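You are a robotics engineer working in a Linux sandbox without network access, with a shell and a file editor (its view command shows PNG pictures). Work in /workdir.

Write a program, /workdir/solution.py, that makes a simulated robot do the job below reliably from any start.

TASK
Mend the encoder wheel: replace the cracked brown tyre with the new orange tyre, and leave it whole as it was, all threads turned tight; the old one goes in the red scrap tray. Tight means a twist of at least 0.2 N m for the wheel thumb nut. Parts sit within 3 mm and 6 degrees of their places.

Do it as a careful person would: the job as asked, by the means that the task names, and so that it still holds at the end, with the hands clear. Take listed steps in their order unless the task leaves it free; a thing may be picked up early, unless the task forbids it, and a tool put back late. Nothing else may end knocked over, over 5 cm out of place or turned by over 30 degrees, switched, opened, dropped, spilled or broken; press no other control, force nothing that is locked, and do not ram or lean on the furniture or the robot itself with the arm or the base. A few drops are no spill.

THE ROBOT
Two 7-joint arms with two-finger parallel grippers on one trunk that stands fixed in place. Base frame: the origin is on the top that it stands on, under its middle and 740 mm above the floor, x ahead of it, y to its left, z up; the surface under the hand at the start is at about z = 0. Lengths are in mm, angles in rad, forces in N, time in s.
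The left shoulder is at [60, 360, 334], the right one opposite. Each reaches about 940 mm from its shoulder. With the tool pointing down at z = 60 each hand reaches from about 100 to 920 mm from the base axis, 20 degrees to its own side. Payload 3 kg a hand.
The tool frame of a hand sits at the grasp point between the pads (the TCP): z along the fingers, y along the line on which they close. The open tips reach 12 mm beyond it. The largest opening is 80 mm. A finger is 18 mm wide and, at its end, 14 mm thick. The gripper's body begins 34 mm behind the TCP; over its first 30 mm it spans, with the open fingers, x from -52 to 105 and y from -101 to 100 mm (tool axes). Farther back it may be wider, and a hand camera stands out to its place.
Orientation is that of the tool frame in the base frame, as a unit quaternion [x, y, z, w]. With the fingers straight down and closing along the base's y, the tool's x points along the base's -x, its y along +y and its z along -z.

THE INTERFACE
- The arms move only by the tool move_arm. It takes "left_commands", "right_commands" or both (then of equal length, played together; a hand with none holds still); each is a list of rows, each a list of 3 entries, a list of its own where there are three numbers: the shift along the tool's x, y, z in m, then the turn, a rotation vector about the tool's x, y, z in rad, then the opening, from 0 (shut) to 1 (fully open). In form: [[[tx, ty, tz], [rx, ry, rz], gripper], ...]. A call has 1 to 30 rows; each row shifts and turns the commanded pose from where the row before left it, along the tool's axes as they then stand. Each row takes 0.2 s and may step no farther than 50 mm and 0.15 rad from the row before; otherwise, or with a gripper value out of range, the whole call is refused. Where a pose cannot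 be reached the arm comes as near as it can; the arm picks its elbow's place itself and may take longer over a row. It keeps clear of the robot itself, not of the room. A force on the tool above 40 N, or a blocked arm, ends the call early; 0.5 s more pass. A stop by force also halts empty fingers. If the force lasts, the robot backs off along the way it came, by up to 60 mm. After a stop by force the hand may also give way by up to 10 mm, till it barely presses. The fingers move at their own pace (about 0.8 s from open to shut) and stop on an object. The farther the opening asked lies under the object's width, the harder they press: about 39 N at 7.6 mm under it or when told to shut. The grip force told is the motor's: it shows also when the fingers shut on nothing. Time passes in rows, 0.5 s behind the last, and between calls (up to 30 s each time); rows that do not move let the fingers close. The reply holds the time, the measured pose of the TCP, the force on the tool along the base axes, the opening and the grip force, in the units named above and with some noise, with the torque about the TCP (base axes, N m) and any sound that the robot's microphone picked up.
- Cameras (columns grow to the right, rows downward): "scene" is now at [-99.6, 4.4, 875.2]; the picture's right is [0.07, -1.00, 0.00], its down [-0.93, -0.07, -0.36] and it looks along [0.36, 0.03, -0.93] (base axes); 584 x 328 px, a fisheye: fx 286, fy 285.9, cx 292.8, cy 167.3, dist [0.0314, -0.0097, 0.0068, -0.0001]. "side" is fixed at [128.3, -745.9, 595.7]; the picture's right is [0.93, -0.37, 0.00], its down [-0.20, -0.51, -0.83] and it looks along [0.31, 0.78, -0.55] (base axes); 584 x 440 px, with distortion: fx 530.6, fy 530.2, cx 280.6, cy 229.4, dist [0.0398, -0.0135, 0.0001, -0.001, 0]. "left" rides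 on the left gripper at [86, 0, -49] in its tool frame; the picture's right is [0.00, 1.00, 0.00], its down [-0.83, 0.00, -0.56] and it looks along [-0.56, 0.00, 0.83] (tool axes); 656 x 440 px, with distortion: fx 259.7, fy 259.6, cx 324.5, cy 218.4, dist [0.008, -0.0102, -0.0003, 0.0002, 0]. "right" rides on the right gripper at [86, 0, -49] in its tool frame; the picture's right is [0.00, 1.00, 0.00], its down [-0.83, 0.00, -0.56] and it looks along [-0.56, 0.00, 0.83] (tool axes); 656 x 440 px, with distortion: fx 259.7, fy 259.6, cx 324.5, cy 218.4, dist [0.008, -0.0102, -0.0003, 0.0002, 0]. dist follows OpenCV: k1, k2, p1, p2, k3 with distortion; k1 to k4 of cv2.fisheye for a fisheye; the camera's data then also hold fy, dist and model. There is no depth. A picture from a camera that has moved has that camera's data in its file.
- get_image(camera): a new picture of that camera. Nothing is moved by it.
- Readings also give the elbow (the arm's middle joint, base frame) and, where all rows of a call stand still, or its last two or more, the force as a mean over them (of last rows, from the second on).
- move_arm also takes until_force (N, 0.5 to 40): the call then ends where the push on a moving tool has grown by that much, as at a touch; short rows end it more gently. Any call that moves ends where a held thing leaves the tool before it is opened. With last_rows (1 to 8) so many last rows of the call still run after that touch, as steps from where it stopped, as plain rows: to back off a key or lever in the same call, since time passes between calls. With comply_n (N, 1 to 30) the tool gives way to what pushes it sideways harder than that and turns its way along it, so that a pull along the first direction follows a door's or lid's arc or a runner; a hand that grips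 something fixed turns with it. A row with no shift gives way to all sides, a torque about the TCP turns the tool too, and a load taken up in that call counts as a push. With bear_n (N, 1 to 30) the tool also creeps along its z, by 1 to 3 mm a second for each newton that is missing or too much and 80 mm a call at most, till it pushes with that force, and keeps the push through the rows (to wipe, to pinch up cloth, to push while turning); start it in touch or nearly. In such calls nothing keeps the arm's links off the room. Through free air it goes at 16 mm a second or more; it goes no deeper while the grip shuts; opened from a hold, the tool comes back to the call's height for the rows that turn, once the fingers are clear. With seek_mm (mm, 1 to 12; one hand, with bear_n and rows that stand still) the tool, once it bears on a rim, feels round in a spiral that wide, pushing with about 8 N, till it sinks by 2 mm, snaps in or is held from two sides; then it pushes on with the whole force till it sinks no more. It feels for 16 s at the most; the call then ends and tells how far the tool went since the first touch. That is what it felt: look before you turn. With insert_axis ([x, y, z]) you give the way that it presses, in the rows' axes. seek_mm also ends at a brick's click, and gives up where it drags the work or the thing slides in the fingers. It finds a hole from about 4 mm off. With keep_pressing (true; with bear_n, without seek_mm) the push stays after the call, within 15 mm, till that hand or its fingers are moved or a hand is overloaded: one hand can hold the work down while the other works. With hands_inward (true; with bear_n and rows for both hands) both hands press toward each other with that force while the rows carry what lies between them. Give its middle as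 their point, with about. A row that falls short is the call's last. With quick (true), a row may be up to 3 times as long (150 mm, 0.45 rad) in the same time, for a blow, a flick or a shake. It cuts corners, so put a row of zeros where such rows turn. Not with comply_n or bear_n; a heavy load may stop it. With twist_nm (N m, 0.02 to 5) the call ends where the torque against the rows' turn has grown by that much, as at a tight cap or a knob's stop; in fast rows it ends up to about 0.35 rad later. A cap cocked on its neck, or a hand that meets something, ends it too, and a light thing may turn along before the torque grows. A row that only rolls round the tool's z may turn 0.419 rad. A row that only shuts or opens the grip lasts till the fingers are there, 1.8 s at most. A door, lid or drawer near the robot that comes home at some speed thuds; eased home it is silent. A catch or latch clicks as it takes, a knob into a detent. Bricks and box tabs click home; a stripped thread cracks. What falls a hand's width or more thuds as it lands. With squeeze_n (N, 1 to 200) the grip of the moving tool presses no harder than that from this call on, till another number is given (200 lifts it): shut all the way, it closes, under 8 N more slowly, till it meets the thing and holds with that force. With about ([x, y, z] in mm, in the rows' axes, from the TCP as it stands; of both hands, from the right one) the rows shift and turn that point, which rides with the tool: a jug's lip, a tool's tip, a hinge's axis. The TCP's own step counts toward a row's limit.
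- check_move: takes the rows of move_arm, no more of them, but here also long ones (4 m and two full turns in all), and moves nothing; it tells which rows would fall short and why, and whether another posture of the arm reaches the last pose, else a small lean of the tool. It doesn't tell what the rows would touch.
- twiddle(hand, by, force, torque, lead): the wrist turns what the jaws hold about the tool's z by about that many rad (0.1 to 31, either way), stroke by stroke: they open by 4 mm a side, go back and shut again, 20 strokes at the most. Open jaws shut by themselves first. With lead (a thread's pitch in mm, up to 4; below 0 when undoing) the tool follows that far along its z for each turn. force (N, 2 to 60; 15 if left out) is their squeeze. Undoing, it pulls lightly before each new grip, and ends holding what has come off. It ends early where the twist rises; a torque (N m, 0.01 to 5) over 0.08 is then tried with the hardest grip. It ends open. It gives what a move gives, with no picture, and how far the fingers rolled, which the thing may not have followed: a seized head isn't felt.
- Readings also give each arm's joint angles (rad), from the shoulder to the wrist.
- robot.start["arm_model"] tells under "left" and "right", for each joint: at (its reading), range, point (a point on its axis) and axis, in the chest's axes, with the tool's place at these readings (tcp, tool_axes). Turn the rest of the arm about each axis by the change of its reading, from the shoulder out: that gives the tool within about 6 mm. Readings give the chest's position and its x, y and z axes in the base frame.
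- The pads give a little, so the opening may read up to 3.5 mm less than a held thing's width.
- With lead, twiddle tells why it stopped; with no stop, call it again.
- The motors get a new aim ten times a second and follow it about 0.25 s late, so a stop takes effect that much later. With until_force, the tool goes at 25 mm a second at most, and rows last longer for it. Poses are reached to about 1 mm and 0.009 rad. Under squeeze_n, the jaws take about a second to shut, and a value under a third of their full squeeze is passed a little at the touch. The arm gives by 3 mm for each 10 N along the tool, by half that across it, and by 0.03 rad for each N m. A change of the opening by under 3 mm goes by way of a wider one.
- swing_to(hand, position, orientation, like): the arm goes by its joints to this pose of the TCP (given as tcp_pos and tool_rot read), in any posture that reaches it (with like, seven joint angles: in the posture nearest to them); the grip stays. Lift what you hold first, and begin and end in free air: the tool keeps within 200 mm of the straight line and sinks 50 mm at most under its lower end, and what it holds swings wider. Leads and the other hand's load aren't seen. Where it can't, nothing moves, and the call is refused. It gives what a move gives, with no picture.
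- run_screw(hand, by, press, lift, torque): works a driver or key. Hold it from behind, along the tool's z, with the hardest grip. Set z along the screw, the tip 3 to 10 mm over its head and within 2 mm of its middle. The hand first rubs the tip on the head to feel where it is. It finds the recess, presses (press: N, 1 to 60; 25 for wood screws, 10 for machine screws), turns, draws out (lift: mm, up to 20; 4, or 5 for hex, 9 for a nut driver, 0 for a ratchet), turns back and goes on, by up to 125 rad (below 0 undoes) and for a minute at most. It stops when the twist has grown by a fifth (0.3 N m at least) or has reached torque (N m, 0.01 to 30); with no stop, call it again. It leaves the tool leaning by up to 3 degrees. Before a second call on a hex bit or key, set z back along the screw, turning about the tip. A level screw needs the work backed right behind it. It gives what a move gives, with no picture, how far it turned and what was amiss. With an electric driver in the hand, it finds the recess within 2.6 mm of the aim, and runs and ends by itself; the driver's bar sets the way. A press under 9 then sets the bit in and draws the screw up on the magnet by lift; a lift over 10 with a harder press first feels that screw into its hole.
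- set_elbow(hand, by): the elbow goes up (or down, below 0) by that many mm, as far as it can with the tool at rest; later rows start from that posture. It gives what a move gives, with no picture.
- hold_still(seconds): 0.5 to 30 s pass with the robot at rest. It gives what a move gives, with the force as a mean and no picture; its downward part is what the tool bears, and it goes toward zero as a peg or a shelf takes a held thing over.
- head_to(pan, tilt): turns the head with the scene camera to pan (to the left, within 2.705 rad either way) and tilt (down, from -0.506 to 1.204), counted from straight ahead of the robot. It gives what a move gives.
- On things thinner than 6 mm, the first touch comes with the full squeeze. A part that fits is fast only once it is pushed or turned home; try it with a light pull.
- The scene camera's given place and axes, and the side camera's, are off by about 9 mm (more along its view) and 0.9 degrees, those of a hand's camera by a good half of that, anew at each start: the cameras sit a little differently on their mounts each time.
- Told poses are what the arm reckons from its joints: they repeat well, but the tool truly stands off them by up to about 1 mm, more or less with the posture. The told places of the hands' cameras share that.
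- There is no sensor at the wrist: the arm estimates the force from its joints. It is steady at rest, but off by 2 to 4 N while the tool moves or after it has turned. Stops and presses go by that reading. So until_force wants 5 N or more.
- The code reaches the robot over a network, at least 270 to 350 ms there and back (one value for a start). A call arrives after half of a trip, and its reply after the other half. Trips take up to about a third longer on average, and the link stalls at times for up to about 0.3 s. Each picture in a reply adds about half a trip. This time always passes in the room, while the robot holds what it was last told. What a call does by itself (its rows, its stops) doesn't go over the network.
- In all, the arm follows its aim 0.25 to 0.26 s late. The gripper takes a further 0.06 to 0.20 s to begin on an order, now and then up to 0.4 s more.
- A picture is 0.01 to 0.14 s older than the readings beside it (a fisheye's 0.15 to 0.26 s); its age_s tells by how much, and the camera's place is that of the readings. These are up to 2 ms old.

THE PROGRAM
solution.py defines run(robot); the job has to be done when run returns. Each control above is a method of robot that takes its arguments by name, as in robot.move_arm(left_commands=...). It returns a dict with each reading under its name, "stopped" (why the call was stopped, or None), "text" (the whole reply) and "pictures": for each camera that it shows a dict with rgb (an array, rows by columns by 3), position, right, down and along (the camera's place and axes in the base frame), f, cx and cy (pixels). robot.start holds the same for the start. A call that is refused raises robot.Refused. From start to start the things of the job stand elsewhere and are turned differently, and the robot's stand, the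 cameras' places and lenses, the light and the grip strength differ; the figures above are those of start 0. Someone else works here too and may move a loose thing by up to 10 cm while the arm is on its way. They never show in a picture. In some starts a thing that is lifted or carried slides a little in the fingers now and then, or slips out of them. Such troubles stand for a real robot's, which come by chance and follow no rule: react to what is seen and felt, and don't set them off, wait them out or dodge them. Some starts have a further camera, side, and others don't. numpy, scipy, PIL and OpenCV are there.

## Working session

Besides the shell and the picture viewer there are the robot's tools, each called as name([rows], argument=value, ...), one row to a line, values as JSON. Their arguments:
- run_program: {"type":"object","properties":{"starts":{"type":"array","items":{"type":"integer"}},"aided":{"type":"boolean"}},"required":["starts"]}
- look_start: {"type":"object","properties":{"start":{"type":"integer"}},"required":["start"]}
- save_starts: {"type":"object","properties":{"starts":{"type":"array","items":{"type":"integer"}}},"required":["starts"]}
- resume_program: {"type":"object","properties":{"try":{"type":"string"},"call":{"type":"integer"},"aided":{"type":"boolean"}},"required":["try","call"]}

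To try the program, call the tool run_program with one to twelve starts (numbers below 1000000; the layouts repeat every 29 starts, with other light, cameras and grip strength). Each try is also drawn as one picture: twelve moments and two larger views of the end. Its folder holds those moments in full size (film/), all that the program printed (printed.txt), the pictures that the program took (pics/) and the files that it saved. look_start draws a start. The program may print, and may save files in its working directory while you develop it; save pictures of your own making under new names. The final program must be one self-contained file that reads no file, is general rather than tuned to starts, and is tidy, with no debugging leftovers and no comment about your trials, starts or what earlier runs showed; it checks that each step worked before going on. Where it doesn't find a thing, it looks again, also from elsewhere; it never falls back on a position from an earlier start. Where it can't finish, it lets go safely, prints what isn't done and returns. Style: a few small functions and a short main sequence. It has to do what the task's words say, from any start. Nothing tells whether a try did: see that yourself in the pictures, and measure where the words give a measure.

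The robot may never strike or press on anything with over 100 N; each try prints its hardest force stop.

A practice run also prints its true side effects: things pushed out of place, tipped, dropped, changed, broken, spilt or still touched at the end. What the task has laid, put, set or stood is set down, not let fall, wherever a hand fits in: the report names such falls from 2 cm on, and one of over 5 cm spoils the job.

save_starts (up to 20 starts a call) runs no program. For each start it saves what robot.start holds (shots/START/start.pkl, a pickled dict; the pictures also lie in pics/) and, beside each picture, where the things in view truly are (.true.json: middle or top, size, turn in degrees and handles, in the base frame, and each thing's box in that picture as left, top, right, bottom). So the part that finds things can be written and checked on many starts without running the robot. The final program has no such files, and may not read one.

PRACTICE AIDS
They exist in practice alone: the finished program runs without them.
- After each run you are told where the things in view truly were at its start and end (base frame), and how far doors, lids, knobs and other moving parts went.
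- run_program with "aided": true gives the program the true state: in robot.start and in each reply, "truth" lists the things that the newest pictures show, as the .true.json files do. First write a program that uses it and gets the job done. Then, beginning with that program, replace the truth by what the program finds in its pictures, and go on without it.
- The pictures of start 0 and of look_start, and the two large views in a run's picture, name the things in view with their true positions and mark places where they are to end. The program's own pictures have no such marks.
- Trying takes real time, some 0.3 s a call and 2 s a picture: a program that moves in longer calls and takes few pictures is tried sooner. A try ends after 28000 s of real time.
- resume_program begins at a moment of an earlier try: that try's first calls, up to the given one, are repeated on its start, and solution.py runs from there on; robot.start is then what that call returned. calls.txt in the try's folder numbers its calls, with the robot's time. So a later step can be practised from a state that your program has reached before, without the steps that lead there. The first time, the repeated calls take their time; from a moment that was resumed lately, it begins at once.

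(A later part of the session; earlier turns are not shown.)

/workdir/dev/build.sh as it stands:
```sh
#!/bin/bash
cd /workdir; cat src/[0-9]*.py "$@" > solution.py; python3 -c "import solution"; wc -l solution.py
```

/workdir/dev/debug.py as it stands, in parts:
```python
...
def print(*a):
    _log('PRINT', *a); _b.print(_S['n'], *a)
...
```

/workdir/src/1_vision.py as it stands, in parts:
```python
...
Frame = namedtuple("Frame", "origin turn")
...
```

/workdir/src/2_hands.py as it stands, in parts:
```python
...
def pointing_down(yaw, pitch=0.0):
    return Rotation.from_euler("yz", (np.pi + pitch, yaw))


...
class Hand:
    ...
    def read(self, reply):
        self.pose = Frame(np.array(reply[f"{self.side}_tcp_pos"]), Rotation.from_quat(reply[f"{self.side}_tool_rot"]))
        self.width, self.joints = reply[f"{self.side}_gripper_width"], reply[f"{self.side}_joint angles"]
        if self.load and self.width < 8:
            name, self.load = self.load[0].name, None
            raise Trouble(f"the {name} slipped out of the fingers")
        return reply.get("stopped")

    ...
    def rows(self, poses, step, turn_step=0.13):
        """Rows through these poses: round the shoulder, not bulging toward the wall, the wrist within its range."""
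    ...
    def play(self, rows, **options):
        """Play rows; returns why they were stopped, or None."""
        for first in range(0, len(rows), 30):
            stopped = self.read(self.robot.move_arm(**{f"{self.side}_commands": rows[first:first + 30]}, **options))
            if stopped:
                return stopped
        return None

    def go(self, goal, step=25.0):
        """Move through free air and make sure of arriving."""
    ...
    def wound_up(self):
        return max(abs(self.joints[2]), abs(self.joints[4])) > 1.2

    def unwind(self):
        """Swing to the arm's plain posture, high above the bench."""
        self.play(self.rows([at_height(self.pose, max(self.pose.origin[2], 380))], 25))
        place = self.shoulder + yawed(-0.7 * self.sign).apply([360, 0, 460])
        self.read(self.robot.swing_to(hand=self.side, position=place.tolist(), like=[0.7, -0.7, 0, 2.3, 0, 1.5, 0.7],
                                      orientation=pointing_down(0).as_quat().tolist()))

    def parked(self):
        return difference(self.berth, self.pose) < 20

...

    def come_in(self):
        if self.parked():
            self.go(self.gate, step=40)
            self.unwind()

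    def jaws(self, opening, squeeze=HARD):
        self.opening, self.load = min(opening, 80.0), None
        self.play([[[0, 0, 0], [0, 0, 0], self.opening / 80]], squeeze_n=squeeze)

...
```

```bash
cd /workdir && grep -E "move_arm.* yaw [-0-9.]* \[ *-?0\.[0-9]* +-?1\. *\]" runs/0*/log.txt | cut -c1-230 | head -40
python3 - <<'E'
import glob,re,collections
# posture before each move to the gate, and j3 at the gate
out=[]
for f in sorted(glob.glob('runs/0[2-4]*/log.txt')):
    hist={'l':[],'r':[]}
    for l in open(f):
        if not re.search(r' (move_arm|swing_to) ',l): continue
        p=l.split(); m=re.search(r' j \[([^\]]*)\]',l)
        if not m: continue
        j=[float(x) for x in m.group(1).split()]
        pos=[float(x) for x in re.findall(r'\[([-\d\., ]*)\] yaw',l)[0].split(',')]
        h=hist[p[3]]
        if abs(pos[0]-300)<8 and abs(abs(pos[1])-620)<8 and h and abs(h[-1][0][1])<612 and int(p[0])>20:
            low=[x for x in h if x[0][2]<470]
            if low: out.append((low[-1][1][2],j[2],low[-1][0],f[5:-8]))
        h.append((pos,j))
for o in sorted(out)[-30:]: print(o)
print(len(out))
E
```

```text
runs/019_start0/log.txt:169 312 move_arm r 16  [400.4, -7.0, 479.7] yaw 1.57 [0. 1.] w 25.5 g 37.7 F [-1.5, -0.2, -0.8] Tz -0.18 j [ 2.  -1.4 -1.1  2.7  0.5 -0.  -2.3]
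runs/019_start0/log.txt:174 326 move_arm l 26  [401.1, 71.2, 482.1] yaw -1.57 [ 0.01 -1.  ] w 54.9 g 0.1 F [0.4, 2.7, -2.7] Tz 0.2 j [ 1.5 -1.  -0.9  2.7  1.3  0.5 -1.3]
runs/019_start0/log.txt:175 327 move_arm l 1  [399.5, 70.7, 480.5] yaw -1.58 [-0. -1.] w 54.9 g 0.0 F [0.8, 2.5, -2.1] Tz 0.21 j [ 1.5 -1.  -0.9  2.7  1.3  0.5 -1.3]
runs/019_start0/log.txt:177 329 move_arm r 1  [400.3, -6.9, 479.8] yaw 1.56 [0. 1.] w 25.5 g 38.2 F [-1.2, -0.1, -1.1] Tz -0.13 j [ 2.  -1.4 -1.1  2.7  0.5 -0.  -2.3]
runs/019_start0/log.txt:178 333 move_arm l 18 {'until_force': 7} [400.0, 0.0, 479.5] yaw -1.58 [-0. -1.] w 54.9 g 0.1 F [-1.5, -0.6, 0.2] Tz 0.11 j [ 1.8 -0.9 -0.9  2.5  1.5  0.4 -1.5]
runs/019_start0/log.txt:179 335 move_arm l 1 {'squeeze_n': 200} [400.1, 0.2, 479.1] yaw -1.57 [-0. -1.] w 25.8 g 38.4 F [-0.1, -0.2, -0.3] Tz 0.01 j [ 1.8 -0.9 -0.9  2.5  1.5  0.4 -1.5]
runs/019_start0/log.txt:180 337 move_arm r 1 {'squeeze_n': 200} [400.2, -6.7, 479.7] yaw 1.57 [0. 1.] w 79.8 g 0.1 F [-0.5, 0.4, -2.3] Tz -0.11 j [ 2.  -1.4 -1.1  2.7  0.5 -0.  -2.3]
runs/019_start0/log.txt:181 339 move_arm r 7  [399.4, -76.6, 481.2] yaw 1.58 [-0.  1.] w 79.8 g 0.0 F [-1.0, 2.2, -0.9] Tz -0.03 j [ 1.7 -1.4 -1.   2.8  0.5  0.2 -2.3]
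runs/019_start0/log.txt:271 493 move_arm r 26  [400.2, -9.5, 479.5] yaw 1.57 [-0.  1.] w 29.1 g 39.1 F [-1.7, -0.9, -1.2] Tz -0.53 j [-1.   1.   1.6  2.3 -1.9 -0.5 -0. ] stops so far: 1, the hardest at 40 N
runs/019_start0/log.txt:276 506 move_arm l 26  [399.7, 77.5, 481.8] yaw -1.57 [-0. -1.] w 54.6 g 0.1 F [2.0, 1.8, -3.0] Tz -0.64 j [ 1.3 -0.8 -0.8  2.7  1.4  0.7 -1.3] stops so far: 1, the hardest at 40 N
runs/019_start0/log.txt:278 508 move_arm r 1  [400.4, -9.4, 479.4] yaw 1.57 [0. 1.] w 29.1 g 39.5 F [-1.7, -1.5, -0.9] Tz -0.54 j [-1.   1.   1.6  2.3 -2.  -0.5  0. ] stops so far: 1, the hardest at 40 N
runs/019_start0/log.txt:279 513 move_arm l 18 {'until_force': 7} [399.8, 8.0, 480.6] yaw -1.57 [ 0. -1.] w 54.6 g 0.0 F [-1.0, 0.3, 0.8] Tz 0.13 j [ 1.5 -0.7 -0.8  2.6  1.6  0.7 -1.5] stops so far: 1, the hardest at 40 N
runs/019_start0/log.txt:280 515 move_arm l 1 {'squeeze_n': 200} [400.0, 8.3, 480.5] yaw -1.57 [ 0. -1.] w 46.8 g 39.2 F [-0.8, 0.1, 1.0] Tz 0.09 j [ 1.5 -0.7 -0.8  2.6  1.6  0.7 -1.5] stops so far: 1, the hardest at 40 N
runs/019_start0/log.txt:281 516 move_arm r 1 {'squeeze_n': 200} [400.4, -9.3, 480.0] yaw 1.57 [0. 1.] w 80.1 g 0.1 F [-1.5, -0.9, -1.0] Tz -0.46 j [-1.   1.   1.6  2.3 -2.  -0.5  0. ] stops so far: 1, the hardest at 40 N
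runs/019_start0/log.txt:282 519 move_arm r 8  [399.7, -79.2, 479.3] yaw 1.58 [-0.01  1.  ] w 80.1 g 0.0 F [-0.7, -0.7, -0.7] Tz -0.37 j [-1.2  1.1  1.7  2.3 -2.3 -0.6  0.3] stops so far: 1, the hardest at 40 N
runs/019_start14/log.txt:138 276 move_arm r 30  [396.7, -4.7, 478.4] yaw 1.67 [-0.06  1.  ] w 25.6 g 37.3 F [0.5, 2.4, 2.3] Tz -0.1 j [ 0.2 -0.5  0.2  2.6  1.8  1.3 -2.9]
runs/019_start14/log.txt:139 277 move_arm r 1  [401.3, -6.5, 478.8] yaw 1.57 [-0.  1.] w 25.6 g 37.4 F [2.5, 3.5, 1.9] Tz 0.07 j [ 0.2 -0.5  0.2  2.6  1.9  1.3 -2.9]
runs/019_start14/log.txt:144 289 move_arm l 26  [402.0, 71.3, 479.8] yaw -1.57 [ 0. -1.] w 55.2 g 0.0 F [-2.6, 1.5, -3.0] Tz 0.51 j [ 1.  -0.7 -0.6  2.6  1.5  0.9 -1.4]
runs/019_start14/log.txt:146 291 move_arm r 1  [399.8, -6.1, 479.8] yaw 1.57 [-0.  1.] w 25.6 g 37.8 F [3.6, 1.3, 1.4] Tz 0.19 j [ 0.2 -0.5  0.2  2.6  1.9  1.3 -2.9]
runs/019_start14/log.txt:147 296 move_arm l 18 {'until_force': 7} [399.9, 0.2, 479.7] yaw -1.57 [ 0. -1.] w 55.2 g 0.0 F [-1.1, 1.2, -0.5] Tz 0.07 j [ 1.1 -0.5 -0.5  2.5  1.7  0.9 -1.4]
runs/019_start14/log.txt:148 297 move_arm l 1 {'squeeze_n': 200} [400.1, 0.5, 479.7] yaw -1.57 [ 0. -1.] w 25.6 g 39.0 F [-0.7, 0.0, -0.5] Tz 0.06 j [ 1.1 -0.5 -0.5  2.5  1.7  0.9 -1.4]
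runs/019_start14/log.txt:149 299 move_arm r 1 {'squeeze_n': 200} [399.8, -6.1, 479.7] yaw 1.57 [-0.  1.] w 80.0 g 0.0 F [2.4, 1.9, 2.5] Tz 0.1 j [ 0.2 -0.5  0.2  2.6  1.9  1.3 -2.9]
runs/019_start14/log.txt:150 301 move_arm r 8  [400.5, -77.6, 479.9] yaw 1.57 [-0.  1.] w 80.0 g 0.0 F [2.6, 2.8, 3.2] Tz 0.23 j [ 0.2 -0.6  0.1  2.7  1.7  1.4 -2.9]
runs/019_start14/log.txt:237 454 move_arm r 26  [401.5, -10.4, 480.9] yaw 1.57 [0. 1.] w 28.8 g 38.8 F [0.7, 7.3, 9.7] Tz -0.11 j [-1.   1.   1.6  2.3 -1.9 -0.5 -0. ]
runs/019_start14/log.txt:242 467 move_arm l 26  [402.5, 78.7, 481.7] yaw -1.56 [ 0.01 -1.  ] w 55.2 g 0.1 F [-1.7, 2.4, -2.3] Tz 0.14 j [ 0.6 -0.6 -0.3  2.6  1.6  1.2 -1.3]
runs/019_start14/log.txt:243 468 move_arm l 1  [399.9, 78.1, 480.9] yaw -1.58 [-0.01 -1.  ] w 55.2 g 0.1 F [0.0, 1.7, -1.7] Tz 0.0 j [ 0.6 -0.6 -0.3  2.6  1.6  1.2 -1.3]
runs/019_start14/log.txt:245 470 move_arm r 1  [399.3, -11.4, 480.4] yaw 1.58 [-0.01  1.  ] w 28.8 g 39.3 F [1.3, 4.4, 10.1] Tz -0.09 j [-1.   1.   1.6  2.3 -2.  -0.5  0. ]
runs/019_start14/log.txt:246 474 move_arm l 18 {'until_force': 7} [400.4, 7.4, 479.9] yaw -1.57 [ 0. -1.] w 55.2 g 0.0 F [-1.8, 0.6, 0.9] Tz 0.09 j [ 0.7 -0.5 -0.1  2.6  1.8  1.1 -1.4]
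runs/019_start14/log.txt:247 476 move_arm l 1 {'squeeze_n': 200} [400.5, 7.8, 479.9] yaw -1.57 [ 0. -1.] w 46.4 g 38.8 F [-2.4, 0.8, 0.7] Tz 0.22 j [ 0.7 -0.5 -0.1  2.6  1.8  1.1 -1.4]
runs/019_start14/log.txt:248 478 move_arm r 1 {'squeeze_n': 200} [399.5, -11.5, 480.3] yaw 1.58 [-0.01  1.  ] w 79.6 g 0.1 F [0.5, 5.7, 9.5] Tz -0.13 j [-1.   1.   1.6  2.3 -2.  -0.5  0. ]
runs/019_start14/log.txt:249 480 move_arm r 7  [399.5, -80.9, 480.2] yaw 1.57 [0. 1.] w 79.6 g 0.0 F [1.7, 7.7, 10.0] Tz -0.08 j [-1.2  1.1  1.7  2.3 -2.2 -0.6  0.3]
runs/019_start21/log.txt:112 223 move_arm r 3  [401.1, -6.8, 479.8] yaw 1.57 [0. 1.] w 25.8 g 40.5 F [0.3, 0.3, -1.7] Tz -0.39 j [-0.1 -0.5  0.5  2.6  2.   1.4 -2.9]
runs/019_start21/log.txt:117 237 move_arm l 26  [402.0, 71.4, 482.6] yaw -1.56 [ 0.01 -1.  ] w 55.1 g 0.1 F [-0.4, 1.5, 3.1] Tz -0.06 j [ 0.9 -0.7 -0.5  2.6  1.6  1.  -1.4]
runs/019_start21/log.txt:118 238 move_arm l 1  [400.2, 71.0, 482.1] yaw -1.58 [-0. -1.] w 55.1 g 0.0 F [0.5, 3.0, 2.6] Tz -0.08 j [ 0.9 -0.7 -0.5  2.6  1.6  1.  -1.3]
runs/019_start21/log.txt:120 240 move_arm r 1  [400.0, -6.9, 479.9] yaw 1.57 [-0.  1.] w 25.8 g 40.1 F [2.0, -0.3, -0.4] Tz -0.31 j [-0.1 -0.5  0.5  2.6  2.   1.4 -2.9]
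runs/019_start21/log.txt:121 244 move_arm l 18 {'until_force': 7} [399.5, 0.3, 480.3] yaw -1.58 [-0. -1.] w 55.1 g 0.1 F [-0.5, -1.1, 0.5] Tz 0.19 j [ 1.  -0.5 -0.4  2.5  1.8  0.9 -1.4]
runs/019_start21/log.txt:122 246 move_arm l 1 {'squeeze_n': 200} [399.9, 0.6, 480.1] yaw -1.57 [-0. -1.] w 25.5 g 42.1 F [1.0, -2.0, 0.3] Tz 0.14 j [ 1.  -0.5 -0.4  2.5  1.8  0.9 -1.4]
runs/019_start21/log.txt:123 248 move_arm r 1 {'squeeze_n': 200} [399.9, -7.0, 479.9] yaw 1.57 [-0.  1.] w 79.8 g 0.0 F [1.8, -0.2, 1.0] Tz -0.31 j [-0.1 -0.5  0.5  2.6  2.   1.4 -2.9]
runs/019_start21/log.txt:124 250 move_arm r 7  [400.2, -75.8, 479.8] yaw 1.57 [0. 1.] w 79.8 g 0.1 F [1.1, 2.4, 0.3] Tz -0.1 j [-0.2 -0.6  0.4  2.7  1.8  1.5 -2.9]
runs/019_start21/log.txt:210 401 move_arm r 26  [400.6, -10.2, 479.2] yaw 1.57 [0. 1.] w 28.9 g 42.4 F [-1.4, 0.6, 2.0] Tz 0.11 j [-1.   1.1  1.7  2.3 -2.  -0.4  0.1]
(1.0, -0.5, [219.3, 49.7, 149.9], '022_start5')
(1.0, -0.4, [219.3, 50.6, 149.7], '024_start18')
(1.0, -0.4, [220.7, 48.7, 150.1], '046_start5006')
(1.0, -0.4, [269.0, -49.4, 150.8], '033_start210')
(1.0, -0.4, [269.6, -49.4, 149.6], '047_start271828')
(1.0, -0.4, [269.7, -48.6, 150.7], '047_start6078')
(1.0, -0.4, [270.2, -50.8, 150.6], '047_start6020')
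(1.0, 0.2, [318.7, -234.7, 230.8], '025_start126')
(1.0, 0.4, [269.7, 200.7, 180.1], '025_start126')
(1.0, 0.4, [269.8, 201.7, 180.1], '025_start126')
(1.0, 0.4, [270.0, 201.1, 179.8], '025_start126')
(1.0, 0.4, [270.4, 200.8, 180.4], '025_start126')
(1.0, 0.4, [271.0, 201.1, 180.6], '025_start126')
(1.0, 0.4, [271.0, 201.7, 180.3], '025_start126')
(1.1, -0.4, [169.4, 99.7, 149.4], '047_start6029')
(1.1, -0.4, [217.6, 49.5, 149.9], '025_start111')
(1.1, -0.4, [219.6, 1.1, 150.4], '033_start215')
(1.1, -0.4, [219.7, 50.9, 149.4], '032_start134')
(1.1, -0.4, [268.7, -0.9, 150.2], '046_start5002')
(1.1, -0.4, [269.3, -0.3, 149.8], '032_start130')
(1.1, -0.4, [270.1, -49.8, 149.9], '032_start133')
(1.1, -0.4, [270.2, 1.6, 149.7], '020_start14')
(1.1, 2.4, [293.1, -159.1, 150.1], '022_start11')
(1.2, -0.3, [269.7, -49.4, 150.6], '025_start120')
(1.2, 2.4, [318.0, -234.2, 229.1], '025_start126')
(1.3, -0.4, [219.7, -0.5, 149.9], '046_start404040')
(1.3, 0.2, [193.6, -26.3, 149.6], '025_start126')
(1.4, -0.2, [170.7, 50.9, 150.1], '047_start6000')
(2.0, -0.4, [170.0, 99.4, 150.1], '047_start6087')
(2.0, 2.4, [169.7, 100.5, 149.9], '047_start6058')
233
```

```bash
cd /workdir && python3 - <<'E'
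p='src/2_hands.py'; s=open(p).read()
s=s.replace('''    def come_in(self):
        if self.parked():
            self.go(self.gate, step=40)
            self.unwind()
''','''    def come_in(self):
        """Leave the berth. A wound-up arm swings wide, so it first comes close to the trunk, where there is room."""
        if self.parked():
            self.go(self.gate, step=40)
            if self.wound_up():
                self.play(self.rows([Frame(np.array([250.0, 50.0 * self.sign, 380.0]), pointing_down(0))], 25))
            self.unwind()
''')
open(p,'w').write(s)
E
dev/build.sh dev/debug.py; awk 'length>120' src/*.py; cat src/1_vision.py
```

```text
1187 solution.py
"""Change the tyre of the encoder wheel.

The scene camera finds things roughly. A hand camera, calibrated on the four bolts of the wheel's
base, measures each part by its rims, on the bench and in the fingers. Units: mm, rad, N, N m.
"""
from collections import namedtuple
from contextlib import suppress
from functools import cached_property
from itertools import product

import cv2
import numpy as np
from scipy import ndimage
from scipy.optimize import least_squares
from scipy.spatial.transform import Rotation

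AHEAD, LEFT, UP = np.eye(3)
FLAT = np.array([1.0, 1.0, 0.0])

# drums: (radius, bottom, top) from the part's middle; the last drum is the one to grip.
# grip: height of the TCP over that drum's middle. seat: height of the part's middle on the wheel.
# entry: height of the hub or stud that its bore goes over. least: quality of fit that counts as seen.
Part = namedtuple("Part", "name colour drums bore grip seat entry least")
NUT = Part("thumb nut", "steel", ((8.0, -7.5, -2.5), (13.2, -2.5, 7.5)), 4.0, 3.8, 105.5, 110.0, 0.36)
PLATE = Part("side plate", "blue", ((23.7, -7.0, -3.0), (14.75, -3.0, 7.0)), 4.3, 8.3, 91.0, 110.0, 0.35)
OLD_TYRE = Part("old tyre", "brown", ((27.5, -8.0, 8.0),), 17.0, 5.5, 76.0, 84.0, 0.23)
NEW_TYRE = Part("new tyre", "orange", ((27.5, -8.0, 8.0),), 17.0, 5.5, 76.0, 84.0, 0.34)
BOLTS = np.array([(x, y, 10.0) for x in (-32.0, 32.0) for y in (-62.0, 62.0)])
WASHER_RADIUS = 7.0
THREAD_PITCH, THREAD_LENGTH, TIGHT = 1.25, 7.5, 0.2
TRAY_SIZE = np.array([110.0, 130.0, 28.0])
MAT_COLOUR = np.float32([0.38, 0.47, 0.41])
PLAIN_BROWN = np.float32([0.24, 0.14, 0.05])

Lie = namedtuple("Lie", "centre axis")
Frame = namedtuple("Frame", "origin turn")


def yawed(angle):
    return Rotation.from_euler("z", angle)


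def placed(frame, points):
    """Points given in a frame, in base axes."""
    return frame.origin + frame.turn.apply(points)


def unit(vectors):
    return vectors / (np.linalg.norm(vectors, axis=-1, keepdims=True) + 1e-9)


def apart(a, b):
    """Level distance between points."""
    return np.linalg.norm((a - b)[..., :2], axis=-1)


def tilt(lie):
    return np.arccos(np.clip(lie.axis[2], -1, 1))


def underside(part, axis):
    """How far the part reaches below its middle."""
    return max(radius * np.hypot(*axis[:2]) - level * axis[2] for radius, *levels in part.drums for level in levels)


def grid(centre, half_x, half_y, cell):
    """Level grid of points round a centre."""
    x, y = np.mgrid[-half_x:half_x + cell / 2:cell, -half_y:half_y + cell / 2:cell]
    return centre + np.stack([x, y, 0 * x], axis=-1)


CELL = 2.0
BENCH = grid(np.array([290.0, 0.0, 0.0]), 370, 600, CELL)


# ---------------------------------------------------------------- pictures

def sample(image, pixels):
    """Values of an image at an array of pixels; zero outside it."""
    table = pixels.astype(np.float32).reshape(len(pixels), -1, 2)
    return cv2.remap(image, table, None, cv2.INTER_LINEAR).reshape(pixels.shape[:-1] + image.shape[2:])


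def greenness(rgb):
    return 1 - (rgb[..., 0] + rgb[..., 2] + 0.04) / (2 * rgb[..., 1] + 0.04)


class View:
    """A picture, balanced on the green mat. mount corrects the camera's told place and axes."""

    def __init__(self, picture, mount):
        self.picture, self.blurs = picture, {}
        self.remount(mount)
        rgb = picture["rgb"].astype(np.float32) / 255
        soft = cv2.GaussianBlur(rgb, (0, 0), 3)
        lit = soft[soft[..., 1] > min(0.2, soft[..., 1].max() / 2)]
        mat = lit[greenness(lit) > np.percentile(greenness(lit), 90) - 0.04]
        self.rgb = rgb * MAT_COLOUR / np.median(mat, axis=0)

    def remount(self, mount):
        axes = np.column_stack([self.picture[key] for key in ("right", "down", "along")])
        self.origin = self.picture["position"] + axes @ mount[:3]
        self.axes = axes @ Rotation.from_rotvec(mount[3:]).as_matrix()

    def project(self, points):
        lens, k = self.picture, self.picture.get("dist", np.zeros(5))
        local = (points - self.origin) @ self.axes
        depth = np.maximum(local[..., 2], 0.4 * np.hypot(local[..., 0], local[..., 1]) + 1e-6)
        x, y = local[..., 0] / depth, local[..., 1] / depth
        r2 = x * x + y * y + 1e-12
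        if lens.get("model") == "fisheye":
            t2 = np.arctan(np.sqrt(r2)) ** 2
            gain = np.sqrt(t2 / r2) * (1 + t2 * (k[0] + t2 * (k[1] + t2 * (k[2] + t2 * k[3]))))
            u, v = x * gain, y * gain
        else:
            gain = 1 + r2 * (k[0] + r2 * (k[1] + r2 * k[4])) + 2 * (k[2] * y + k[3] * x)
            u, v = x * gain + k[3] * r2, y * gain + k[2] * r2
        return np.stack([lens["f"] * u + lens["cx"], lens.get("fy", lens["f"]) * v + lens["cy"]], -1)

    @cached_property
    def masks(self):
        soft = cv2.GaussianBlur(self.rgb, (0, 0), 0.7)
        hue, strength, value = cv2.split(cv2.cvtColor(soft, cv2.COLOR_RGB2HSV))
        green = greenness(cv2.GaussianBlur(self.rgb, (0, 0), 1.2))
        masks = {
            "mat": (green > 0.08) & (hue > 85) & (hue < 180) & (value > 0.27),
            "blue": (hue > 195) & (hue < 235) & (strength > 0.38) & (value > 0.17),
            "red": ((hue < 12) | (hue > 340)) & (strength > 0.35) & (value > 0.2),
            "orange": (hue > 15) & (hue < 36) & (strength > 0.55) & (value > 0.24),
            "brown": (hue > 17) & (hue < 65) & (strength > 0.28),
            "steel": (green < 0.09) & (strength < 0.27) & (value > 0.2),
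        }
        return {name: mask.astype(np.float32) for name, mask in masks.items()}

    def shows(self, colour, points):
        return sample(self.masks[colour], self.project(points))

    def blurred(self, colour, sigma):
        """The picture, without the old tyre's pattern and with a colour's mask as a fourth channel."""
        if (colour, sigma) not in self.blurs:
            plain = np.where(self.masks[colour][..., None] * (colour == "brown"), PLAIN_BROWN, self.rgb)
            self.blurs[colour, sigma] = cv2.GaussianBlur(np.dstack([plain, self.masks[colour]]), (0, 0), sigma)
        return self.blurs[colour, sigma]

    def outline(self, rings):
        """(pixels, their normals) of rings of points."""
        pixels = self.project(rings)
        along = unit(np.roll(pixels, 1, axis=-2) - np.roll(pixels, -1, axis=-2))
        return pixels, along[..., ::-1] * (1, -1)


# ---------------------------------------------------------------- finding things

def spot_filter(image, inner, outer, margin):
    """How much a ring or disc stands out from a band round it; radii in cells."""
    size = int(outer + 2 * margin) + 1
    radius = np.hypot(*np.mgrid[-size:size + 1, -size:size + 1])
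    spot = (radius >= inner) & (radius <= outer)
    band = (radius > outer + margin) & (radius <= outer + 2 * margin)
    return cv2.filter2D(image, -1, spot / spot.sum() - band / band.sum())


def likeness(view, part, points):
    """For a level grid of points: how much the colours there look like the part."""
    radius = max(drum[0] for drum in part.drums)
    return spot_filter(view.shows(part.colour, points), part.bore / CELL, radius / CELL, 8 / CELL)


def peaks(scores, points, least):
    """The points where the scores peak, best first."""
    top = (scores > least) & (scores == ndimage.maximum_filter(scores, 25))
    found = []
    for point in points[top][np.argsort(-scores[top])]:
        if all(apart(point, other) > 25 for other in found):
            found.append(point)
    return found


def broad(view, points):
    """For a level grid of points: which lie off the mat, or behind a thing much larger than the parts."""
    bench = ndimage.uniform_filter(view.shows("mat", points) + view.shows("red", points), int(30 / CELL))
    return ndimage.grey_opening(bench < 0.5, int(140 / CELL))


def sightings(view, part):
    """The places on the bench where the colours look like the part, likeliest first."""
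    points = BENCH + 12 * UP
    return peaks(likeness(view, part, points) * ~ndimage.minimum_filter(broad(view, points), 15), points, 0.25)


def find_tray(view):
    """Frame of the red tray, with y along its long side, or None."""
    points = BENCH + TRAY_SIZE[2] * UP
    red = (view.shows("red", points) > 0.5).astype(np.uint8)
    outlines = cv2.findContours(cv2.morphologyEx(red, cv2.MORPH_OPEN, np.ones((3, 3))),
                                cv2.RETR_EXTERNAL, cv2.CHAIN_APPROX_SIMPLE)[0]
    for outline in sorted(outlines, key=cv2.contourArea, reverse=True)[:3]:
        corners = cv2.boxPoints(cv2.minAreaRect(outline))[:, ::-1] * CELL + points[0, 0, :2]
        sides = sorted(np.diff(corners[:3], axis=0), key=np.linalg.norm)
        if np.all(np.abs(np.linalg.norm(sides, axis=1) - TRAY_SIZE[:2]) < 25):
            return Frame(np.append(corners.mean(axis=0), 0), yawed(np.arctan2(-sides[1][0], sides[1][1])))
    return None


def washer_map(view, points, cell):
    """For a level grid of points: how much each looks like a bright washer on the dark base."""
    light = sample(view.rgb.min(axis=2), view.project(points))
    ground = ndimage.grey_opening(ndimage.gaussian_filter(light, 1 / cell), int(18 / cell))
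    bright = np.clip((light / (ground + 0.03) - 1.3) / 0.7, 0, 1)
    return spot_filter(bright, 0, WASHER_RADIUS / cell, 2 / cell)


def find_wheel(view):
    """Rough frame of the wheel's base, from its pattern of bolts and its blue plate, or None."""
    points = BENCH + BOLTS[0, 2] * UP
    washers = ndimage.gaussian_filter(ndimage.maximum_filter(washer_map(view, points, CELL), 4), 1)
    plate = ndimage.maximum_filter(likeness(view, PLATE, BENCH + PLATE.seat * UP), 9)
    cells = np.argwhere(plate > 0.15)
    best, frame = 0.25, None
    for yaw in np.radians(np.arange(-90, 90, 2)) if len(cells) else ():
        offsets = yawed(yaw).apply(BOLTS)[:, None, :2] / CELL
        scores = ndimage.map_coordinates(washers, (cells + offsets).T, order=1)
        scores = np.sort(scores, axis=1)[:, :3].mean(axis=1)
        if scores.max() > best:
            best, frame = scores.max(), Frame(BENCH[tuple(cells[scores.argmax()])], yawed(yaw))
    return frame


def find_bolts(view, wheel, within):
    """[(bolt in the base's frame, its pixel)] for the bolts seen within so many mm of their places."""
    found, cell = [], 0.25
    for bolt in BOLTS:
        place = placed(wheel, bolt)
        points = grid(place, within + 16, within + 16, cell)
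        scores = washer_map(view, points, cell) * (apart(points, place) < within + 2)
        if scores.max() > 0.6:
            weights = np.maximum(scores - 0.8 * scores.max(), 0)
            found.append((bolt, view.project(np.tensordot(weights, points) / weights.sum())))
    return found


def find_nut(view, wheel):
    """Like find_bolts, for the thumb nut on its seat: a mark near the camera."""
    seat = NUT.seat * UP
    lie, quality = fit_part(view, NUT, Lie(wheel.origin + seat, UP), (4 * AHEAD, 4 * LEFT), crowd=15)
    return [(seat, view.project(lie.centre))] if quality > NUT.least else []


def bolt_misses(view, wheel, bolts):
    return [miss for bolt, pixel in bolts for miss in view.project(placed(wheel, bolt)) - pixel]


def fit_mount(views, wheel, with_nut):
    """(mount of a hand camera, frame of the wheel) that explain the bolts in these views, or None."""
    def unpack(x):
        for view in views:
            view.remount(x[:6])
        return Frame(np.append(x[6:8], 0), yawed(x[8]))

    def misses(x):
        frame = unpack(x)
        pixels = [miss for view, bolts in zip(views, seen) for miss in bolt_misses(view, frame, bolts)]
        return np.r_[pixels, x[:3] / 40, x[3:6] / 0.05]

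    x = np.r_[np.zeros(6), wheel.origin[:2], wheel.turn.as_rotvec()[2]]
    for within in (16, 6, 2):
        seen = [find_bolts(view, unpack(x), within) for view in views]
        if sum(map(len, seen)) < 2 * len(views):
            return None
        if with_nut and within < 8:
            seen = [bolts + 3 * find_nut(view, unpack(x)) for view, bolts in zip(views, seen)]
        result = least_squares(misses, x, loss="soft_l1", f_scale=0.3, x_scale="jac")
        x = result.x
    return (x[:6], unpack(x)) if np.median(np.abs(result.fun)) < 0.5 else None


def wheel_in(view, wheel):
    """Where the wheel's axis stands by this view's bolts, which cancels the error of the arm's posture."""
    bolts = find_bolts(view, wheel, 3)

    def misses(shift):
        return np.r_[bolt_misses(view, Frame(wheel.origin + shift, wheel.turn), bolts), 0.3 * shift]

    return wheel.origin + least_squares(misses, np.zeros(3), loss="soft_l1", f_scale=0.3).x


def rims(view, part, centres, axes, count):
    """For many guesses of how a part lies: (a ring on its face, [(a rim, which of its points show)])."""
    eye = view.origin - centres
    height = np.sum(eye * axes, axis=1, keepdims=True)
    toward = unit(eye - height * axes)
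    reach = np.sum(eye * toward, axis=1, keepdims=True)
    angles = np.linspace(0, 2 * np.pi, count, endpoint=False)
    cos, sin = np.cos(angles), np.sin(angles)
    spokes = cos[:, None] * toward[:, None] + sin[:, None] * np.cross(axes, toward)[:, None]

    def ring(radius, level):
        return (centres + level * axes)[:, None] + radius * spokes

    bore = ring(part.bore, np.where(height > 0, part.drums[-1][2], part.drums[0][1]))
    found = [(bore, np.ones(bore.shape[:2], bool))]
    for drum, (end, facing) in product(part.drums, ((1, -1), (2, 1))):
        radius, level = drum[0], drum[end]
        seen = (facing * (height - level) > 0) | (reach * cos > radius)
        for other in set(part.drums) - {drum}:
            for cut in np.linspace(other[1] + 0.1, other[2] - 0.1, 3):
                t = (cut - level) / (height - level + 1e-6)
                passing = np.hypot((1 - t) * radius * cos + t * reach, (1 - t) * radius * sin)
                seen &= (t < 0) | (passing > other[0])
        found.append((ring(radius, level), seen))
    radius, bottom, top = part.drums[-1]
    return ring(0.4 * part.bore + 0.6 * radius, np.where(height > 0, top, bottom)), found


def agreement(view, part, centres, axes):
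    """For many guesses: from 0 to 1, how well the part's colour fills its face and edges follow its rims."""
    face, edges = rims(view, part, centres, axes, 32)
    rings, seen = (np.stack(column, axis=1) for column in zip(*edges))
    pixels, normals = view.outline(rings)
    image, along = view.blurred(part.colour, 1.1), normals[..., ::-1] * (1, -1)
    a, b, c, d = (sample(image, pixels + 1.8 * way) for way in (normals, -normals, along, -along))
    weights = np.float32([1, 1, 1, 0 if part is NUT else 0.02])
    step, slip = np.sqrt((a - b) ** 2 @ weights), np.sqrt((c - d) ** 2 @ weights)
    edge = np.maximum(step - 0.7 * slip, 0) / (step + 0.08) * np.minimum(0.3 + np.maximum(a, b)[..., 3], 1)
    found, shown = (seen * edge).sum(axis=2), seen.sum(axis=2)
    widest = 1 + 2 * part.drums.index(max(part.drums)) + np.arange(2)
    outer, bore = found[:, widest].sum(axis=1) / shown[:, widest].sum(axis=1), found[:, 0] / shown[:, 0]
    whole = found.sum(axis=1) / np.sqrt(100 * shown.sum(axis=1))
    filled = view.shows(part.colour, face).mean(axis=1)
    facing = np.abs(np.sum(unit(view.origin - centres) * axes, axis=1))
    doubts = [0.15 + filled, 0.4 + 1.7 * facing, 1.2 * outer / (whole + 0.01), 0.4 + 1.5 * bore]
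    return whole * np.minimum(doubts, 1).prod(axis=0)


def sharpen(view, part, lies, x):
    """Improve the numbers x of a lie till its rims run along the nearest edges."""
    offsets = np.arange(-3, 3.01, 0.1)

    def rings(x):
        return map(np.vstack, zip(*rims(view, part, *lies(x[None]), 90)[1]))

    def misses(x):
        off = np.sum((view.project(next(rings(x)))[seen] - pixels) * normals, axis=1) - edge
        return np.r_[weight * off, 0.3 * x]

    for reach in (2.5, 1.5, 1.5):
        points, seen = rings(x)
        pixels, normals = (values[seen] for values in view.outline(points))
        a, b = (sample(view.blurred(part.colour, 0.7), pixels[:, None] + (offsets[:, None] + side) * normals[:, None])
                for side in (0.5, -0.5))
        steps = ndimage.gaussian_filter1d(np.linalg.norm((a - b)[..., :3], axis=-1), 4)
        steps *= (steps > np.roll(steps, 1, 1)) & (steps > np.roll(steps, -1, 1)) & (np.abs(offsets) < 2.9)
        steps *= np.exp(-(offsets / reach) ** 2 / 2)
        edge, weight = offsets[steps.argmax(axis=1)], np.minimum(steps.max(axis=1) / 0.04, 1)
        x = least_squares(misses, x, loss="cauchy", f_scale=0.3 * reach, xtol=1e-3).x
    return x


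def fit_part(view, part, guess, shifts, tilts=(), crowd=50):
    """(lie, quality) of the part, searched by evolution within the given shifts and tilts of a guess."""
    moves = np.array([np.r_[s, 0, 0, 0] for s in shifts] + [np.r_[0, 0, 0, t] for t in tilts])

    def lies(x):
        return guess.centre + x @ moves[:, :3], Rotation.from_rotvec(x @ moves[:, 3:]).apply(guess.axis)

    rng = np.random.default_rng(0)
    x = rng.uniform(-1, 1, (20 * crowd, len(moves))) * rng.uniform(0.2, 1, (20 * crowd, 1))
    scores = agreement(view, part, *lies(x))
    for _ in range(8 * len(moves)):
        best = np.argsort(-scores)[:crowd]
        a, b, c = x[rng.choice(best, (3, 2 * crowd))]
        fresh = np.clip(a + rng.uniform(0.2, 0.8, (2 * crowd, 1)) * (b - c), -1, 1)
        x, scores = np.vstack([x[best], fresh]), np.r_[scores[best], agreement(view, part, *lies(fresh))]
    return Lie(*lies(np.clip(sharpen(view, part, lies, x[scores.argmax()]), -1.2, 1.2))), scores.max()


def fit_any_way(view, part, centre, within, axes):
    """(lie, quality) of the part near a point: flat, either way up, unless it fits much better near one of the axes."""
    two_sided, shifts = len(part.drums) > 1, within * np.eye(3)
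    fits = [fit_part(view, part, Lie(centre, axis), shifts) for axis in (UP, -UP)[:1 + two_sided]]
    for axis in axes:
        lie, quality = fit_part(view, part, Lie(centre, axis), shifts, 0.7 * np.linalg.svd(axis[None])[2][1:])
        fits.append((lie if two_sided or lie.axis[2] > 0 else Lie(lie.centre, -lie.axis), 0.8 * quality))
    return max(fits, key=lambda fit: fit[1])


def lie_near(view, part, guess):
    """How the part lies near a guess; the guess stands if only its colour shows there. None if it is gone."""
    lie, quality = fit_any_way(view, part, guess.centre, 10, [guess.axis])
    if quality > 0.8 * part.least:
        return lie
    face, _ = rims(view, part, guess.centre[None], guess.axis[None], 32)
    return guess if view.shows(part.colour, face).mean() > 0.7 else None


def wrong_tyre(view, part, lie):
    """In shade the tyres are much alike in colour, but the old one's face is mottled and the new one's plain."""
    face, _ = rims(view, part, lie.centre[None], lie.axis[None], 32)
    light = np.log(sample(view.blurred("orange", 0.7), view.project(face))[..., 0] + 0.06)
    plain = np.median(np.abs(np.diff(light, 2))) < 0.1 or view.shows("orange", face).mean() > 0.8
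    return part is (OLD_TYRE if plain else NEW_TYRE)


def lie_among(view, part, places):
    """How the part lies at the first place that shows it clearly, or else at the best; None if at none."""
    axes = (UP, AHEAD, LEFT, -UP, -AHEAD, -LEFT)[:3 * len(part.drums)]
    best, found = part.least, None
    for place in places:
        lie, quality = fit_any_way(view, part, place, 14, axes)
        if quality > best and not wrong_tyre(view, part, lie):
            best, found = quality, lie
        if best > 1.4 * part.least:
            break
    return found
```

run_program(starts=[6058,432,461,423,490,452])

```text
start 6058: the program ran to its end; ended at 906 s after 489 calls; force stops 0; side effects: none; picture: runs/048_start6058/film.png
truly, at the start (base frame, mm): new orange tyre middle [152.0, 264.0, 8.0], turned -99.0 degrees; blue side plate middle [170.0, 50.0, 91.0], turned -90.0 degrees; wheel thumb nut middle [170.0, 50.0, 105.0], turned -90.0 degrees; cracked brown tyre middle [170.0, 50.0, 76.0], turned -90.0 degrees; scrap top [220.0, -185.0, 4.0], turned -90.0 degrees; leaflet middle [483.0, 49.0, 133.0], turned -91.0 degrees; smooth black tyre middle [285.0, 250.0, 8.0], turned -90.0 degrees
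truly, at the end (base frame, mm): new orange tyre middle [170.0, 50.0, 76.0], turned 105.0 degrees; blue side plate middle [170.0, 50.0, 91.0], turned -108.0 degrees; wheel thumb nut middle [170.0, 50.0, 105.0], turned -51.0 degrees; cracked brown tyre middle [218.0, -184.0, 12.0], turned -90.0 degrees; scrap top [220.0, -185.0, 4.0], turned -90.0 degrees
259 Trouble: the new tyre is held aslant
489 The wheel has its new tyre, the nut is tight, and the old tyre is in the tray.

start 432: the program ran to its end; ended at 897 s after 506 calls; force stops 0; side effects: none; picture: runs/048_start432/film.png
truly, at the start (base frame, mm): new orange tyre middle [152.0, 264.0, 8.0], turned -99.0 degrees; blue side plate middle [170.0, 50.0, 91.0], turned -90.0 degrees; wheel thumb nut middle [170.0, 50.0, 105.0], turned -90.0 degrees; cracked brown tyre middle [170.0, 50.0, 76.0], turned -90.0 degrees; scrap top [220.0, -185.0, 4.0], turned -90.0 degrees; leaflet middle [483.0, 49.0, 133.0], turned -91.0 degrees; smooth black tyre middle [285.0, 250.0, 8.0], turned -90.0 degrees; red scrap tray middle [220.0, -185.0, 14.0], turned -90.0 degrees
truly, at the end (base frame, mm): new orange tyre middle [170.0, 50.0, 76.0], turned 106.0 degrees; blue side plate middle [169.0, 50.0, 91.0], turned -87.0 degrees; wheel thumb nut middle [170.0, 50.0, 105.0], turned 159.0 degrees; cracked brown tyre middle [219.0, -186.0, 12.0], turned -89.0 degrees; scrap top [220.0, -186.0, 4.0], turned -90.0 degrees
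275 Trouble: the new tyre is held aslant
506 The wheel has its new tyre, the nut is tight, and the old tyre is in the tray.

start 461: the program ran to its end; ended at 960 s after 529 calls; force stops 0; side effects: none; picture: runs/048_start461/film.png
truly, at the start (base frame, mm): new orange tyre middle [152.0, 264.0, 8.0], turned -99.0 degrees; blue side plate middle [170.0, 50.0, 91.0], turned -90.0 degrees; wheel thumb nut middle [170.0, 50.0, 105.0], turned -90.0 degrees; cracked brown tyre middle [170.0, 50.0, 76.0], turned -90.0 degrees; scrap top [220.0, -185.0, 4.0], turned -90.0 degrees; leaflet middle [483.0, 49.0, 133.0], turned -91.0 degrees; smooth black tyre middle [285.0, 250.0, 8.0], turned -90.0 degrees
truly, at the end (base frame, mm): new orange tyre middle [170.0, 50.0, 76.0], turned 104.0 degrees; blue side plate middle [170.0, 51.0, 91.0], turned -93.0 degrees; wheel thumb nut middle [170.0, 50.0, 105.0], turned 156.0 degrees; cracked brown tyre middle [219.0, -193.0, 12.0], turned -90.0 degrees; scrap top [220.0, -185.0, 4.0], turned -90.0 degrees
155 Trouble: the side plate slipped out of the fingers
300 Trouble: the new tyre is held aslant
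529 The wheel has its new tyre, the nut is tight, and the old tyre is in the tray.

start 423: the program ran to its end; ended at 839 s after 481 calls; force stops 0; side effects: none; picture: runs/048_start423/film.png
truly, at the start (base frame, mm): new orange tyre middle [135.0, 250.0, 8.0], turned -122.0 degrees; blue side plate middle [270.0, -50.0, 91.0], turned -90.0 degrees; wheel thumb nut middle [270.0, -50.0, 105.0], turned -90.0 degrees; cracked brown tyre middle [270.0, -50.0, 76.0], turned -90.0 degrees; scrap top [320.0, -285.0, 4.0], turned -90.0 degrees; leaflet middle [573.0, 20.0, 133.0], turned -93.0 degrees; smooth black tyre middle [385.0, 150.0, 8.0], turned -90.0 degrees; red scrap tray middle [320.0, -285.0, 14.0], turned -90.0 degrees; core tube middle [365.0, -565.0, 26.0], turned -90.0 degrees; plunger needle middle [295.0, -560.0, 29.0], turned -90.0 degrees; plunger needle middle [295.0, -605.0, 29.0], turned -90.0 degrees; core tube middle [361.0, -625.0, 26.0], turned -90.0 degrees; needle holder middle [295.0, -605.0, 14.0], turned -90.0 degrees
truly, at the end (base frame, mm): new orange tyre middle [270.0, -49.0, 76.0], turned 40.0 degrees; blue side plate middle [269.0, -50.0, 91.0], turned -61.0 degrees; wheel thumb nut middle [270.0, -50.0, 105.0], turned 168.0 degrees; cracked brown tyre middle [319.0, -284.0, 12.0], turned -90.0 degrees; scrap top [320.0, -283.0, 4.0], turned -90.0 degrees
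267 Trouble: the new tyre is held aslant
481 The wheel has its new tyre, the nut is tight, and the old tyre is in the tray.

start 490: the program ran to its end; ended at 1974 s after 4157 calls; force stops 0; side effects: none; picture: runs/048_start490/film.png
truly, at the start (base frame, mm): new orange tyre middle [152.0, 264.0, 8.0], turned -99.0 degrees; blue side plate middle [170.0, 50.0, 91.0], turned -90.0 degrees; wheel thumb nut middle [170.0, 50.0, 105.0], turned -90.0 degrees; cracked brown tyre middle [170.0, 50.0, 76.0], turned -90.0 degrees; scrap top [220.0, -185.0, 4.0], turned -90.0 degrees; leaflet middle [483.0, 49.0, 133.0], turned -91.0 degrees; red scrap tray middle [220.0, -185.0, 14.0], turned -90.0 degrees; smooth black tyre middle [285.0, 250.0, 8.0], turned -90.0 degrees
truly, at the end (base frame, mm): new orange tyre middle [170.0, 50.0, 76.0], turned 143.0 degrees; blue side plate middle [170.0, 51.0, 91.0], turned -83.0 degrees; wheel thumb nut middle [266.0, 151.0, 14.0], turned -107.0 degrees; cracked brown tyre middle [219.0, -189.0, 12.0], turned -90.0 degrees; scrap top [220.0, -185.0, 4.0], turned -90.0 degrees; leaflet middle [483.0, 49.0, 133.0], turned -91.0 degrees
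129 Trouble: the thumb nut slipped out of the fingers
317 Trouble: the right hand has no way to [151. 260.  64.]
339 Trouble: the new tyre is held aslant
440 Trouble: the right hand did not get to [-129.  202.  150.]: out of reach
622 Trouble: the right hand finds no clear way
802 Trouble: the right hand finds no clear way
1116 Trouble: the right hand finds no clear way
1317 Trouble: the right hand finds no clear way
1503 Trouble: the right hand did not get to [ 66. 131. 150.]: out of reach
1815 Trouble: the right hand finds no clear way
1997 Trouble: the right hand finds no clear way
2177 Trouble: the right hand finds no clear way
2357 Trouble: the right hand finds no clear way
2537 Trouble: the right hand finds no clear way
2717 Trouble: the right hand finds no clear way
2897 Trouble: the right hand finds no clear way
3077 Trouble: the right hand finds no clear way
3257 Trouble: the right hand finds no clear way
3437 Trouble: the right hand finds no clear way
3617 Trouble: the right hand finds no clear way
3797 Trouble: the right hand finds no clear way
3977 Trouble: the right hand finds no clear way
4157 Trouble: the right hand finds no clear way
4157 Stopped: too many troubles with the thumb nut. Not done: screw the thumb nut tight; see that the old tyre is still in the tray; move the hands clear

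start 452: the program ran to its end; ended at 877 s after 501 calls; force stops 0; side effects: none; picture: runs/048_start452/film.png
truly, at the start (base frame, mm): new orange tyre middle [135.0, 250.0, 8.0], turned -122.0 degrees; blue side plate middle [270.0, -50.0, 91.0], turned -90.0 degrees; wheel thumb nut middle [270.0, -50.0, 105.0], turned -90.0 degrees; cracked brown tyre middle [270.0, -50.0, 76.0], turned -90.0 degrees; scrap top [320.0, -285.0, 4.0], turned -90.0 degrees; leaflet middle [573.0, 21.0, 133.0], turned -93.0 degrees; red scrap tray middle [320.0, -285.0, 14.0], turned -90.0 degrees; smooth black tyre middle [385.0, 150.0, 8.0], turned -90.0 degrees; core tube middle [365.0, -565.0, 26.0], turned -90.0 degrees; core tube middle [361.0, -625.0, 26.0], turned -90.0 degrees
truly, at the end (base frame, mm): new orange tyre middle [270.0, -50.0, 76.0], turned -8.0 degrees; blue side plate middle [270.0, -50.0, 91.0], turned 133.0 degrees; wheel thumb nut middle [270.0, -50.0, 105.0], turned 168.0 degrees; cracked brown tyre middle [319.0, -285.0, 12.0], turned -90.0 degrees; scrap top [320.0, -285.0, 4.0], turned -90.0 degrees
271 Trouble: the new tyre is held aslant
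501 The wheel has its new tyre, the nut is tight, and the old tyre is in the tray.
```

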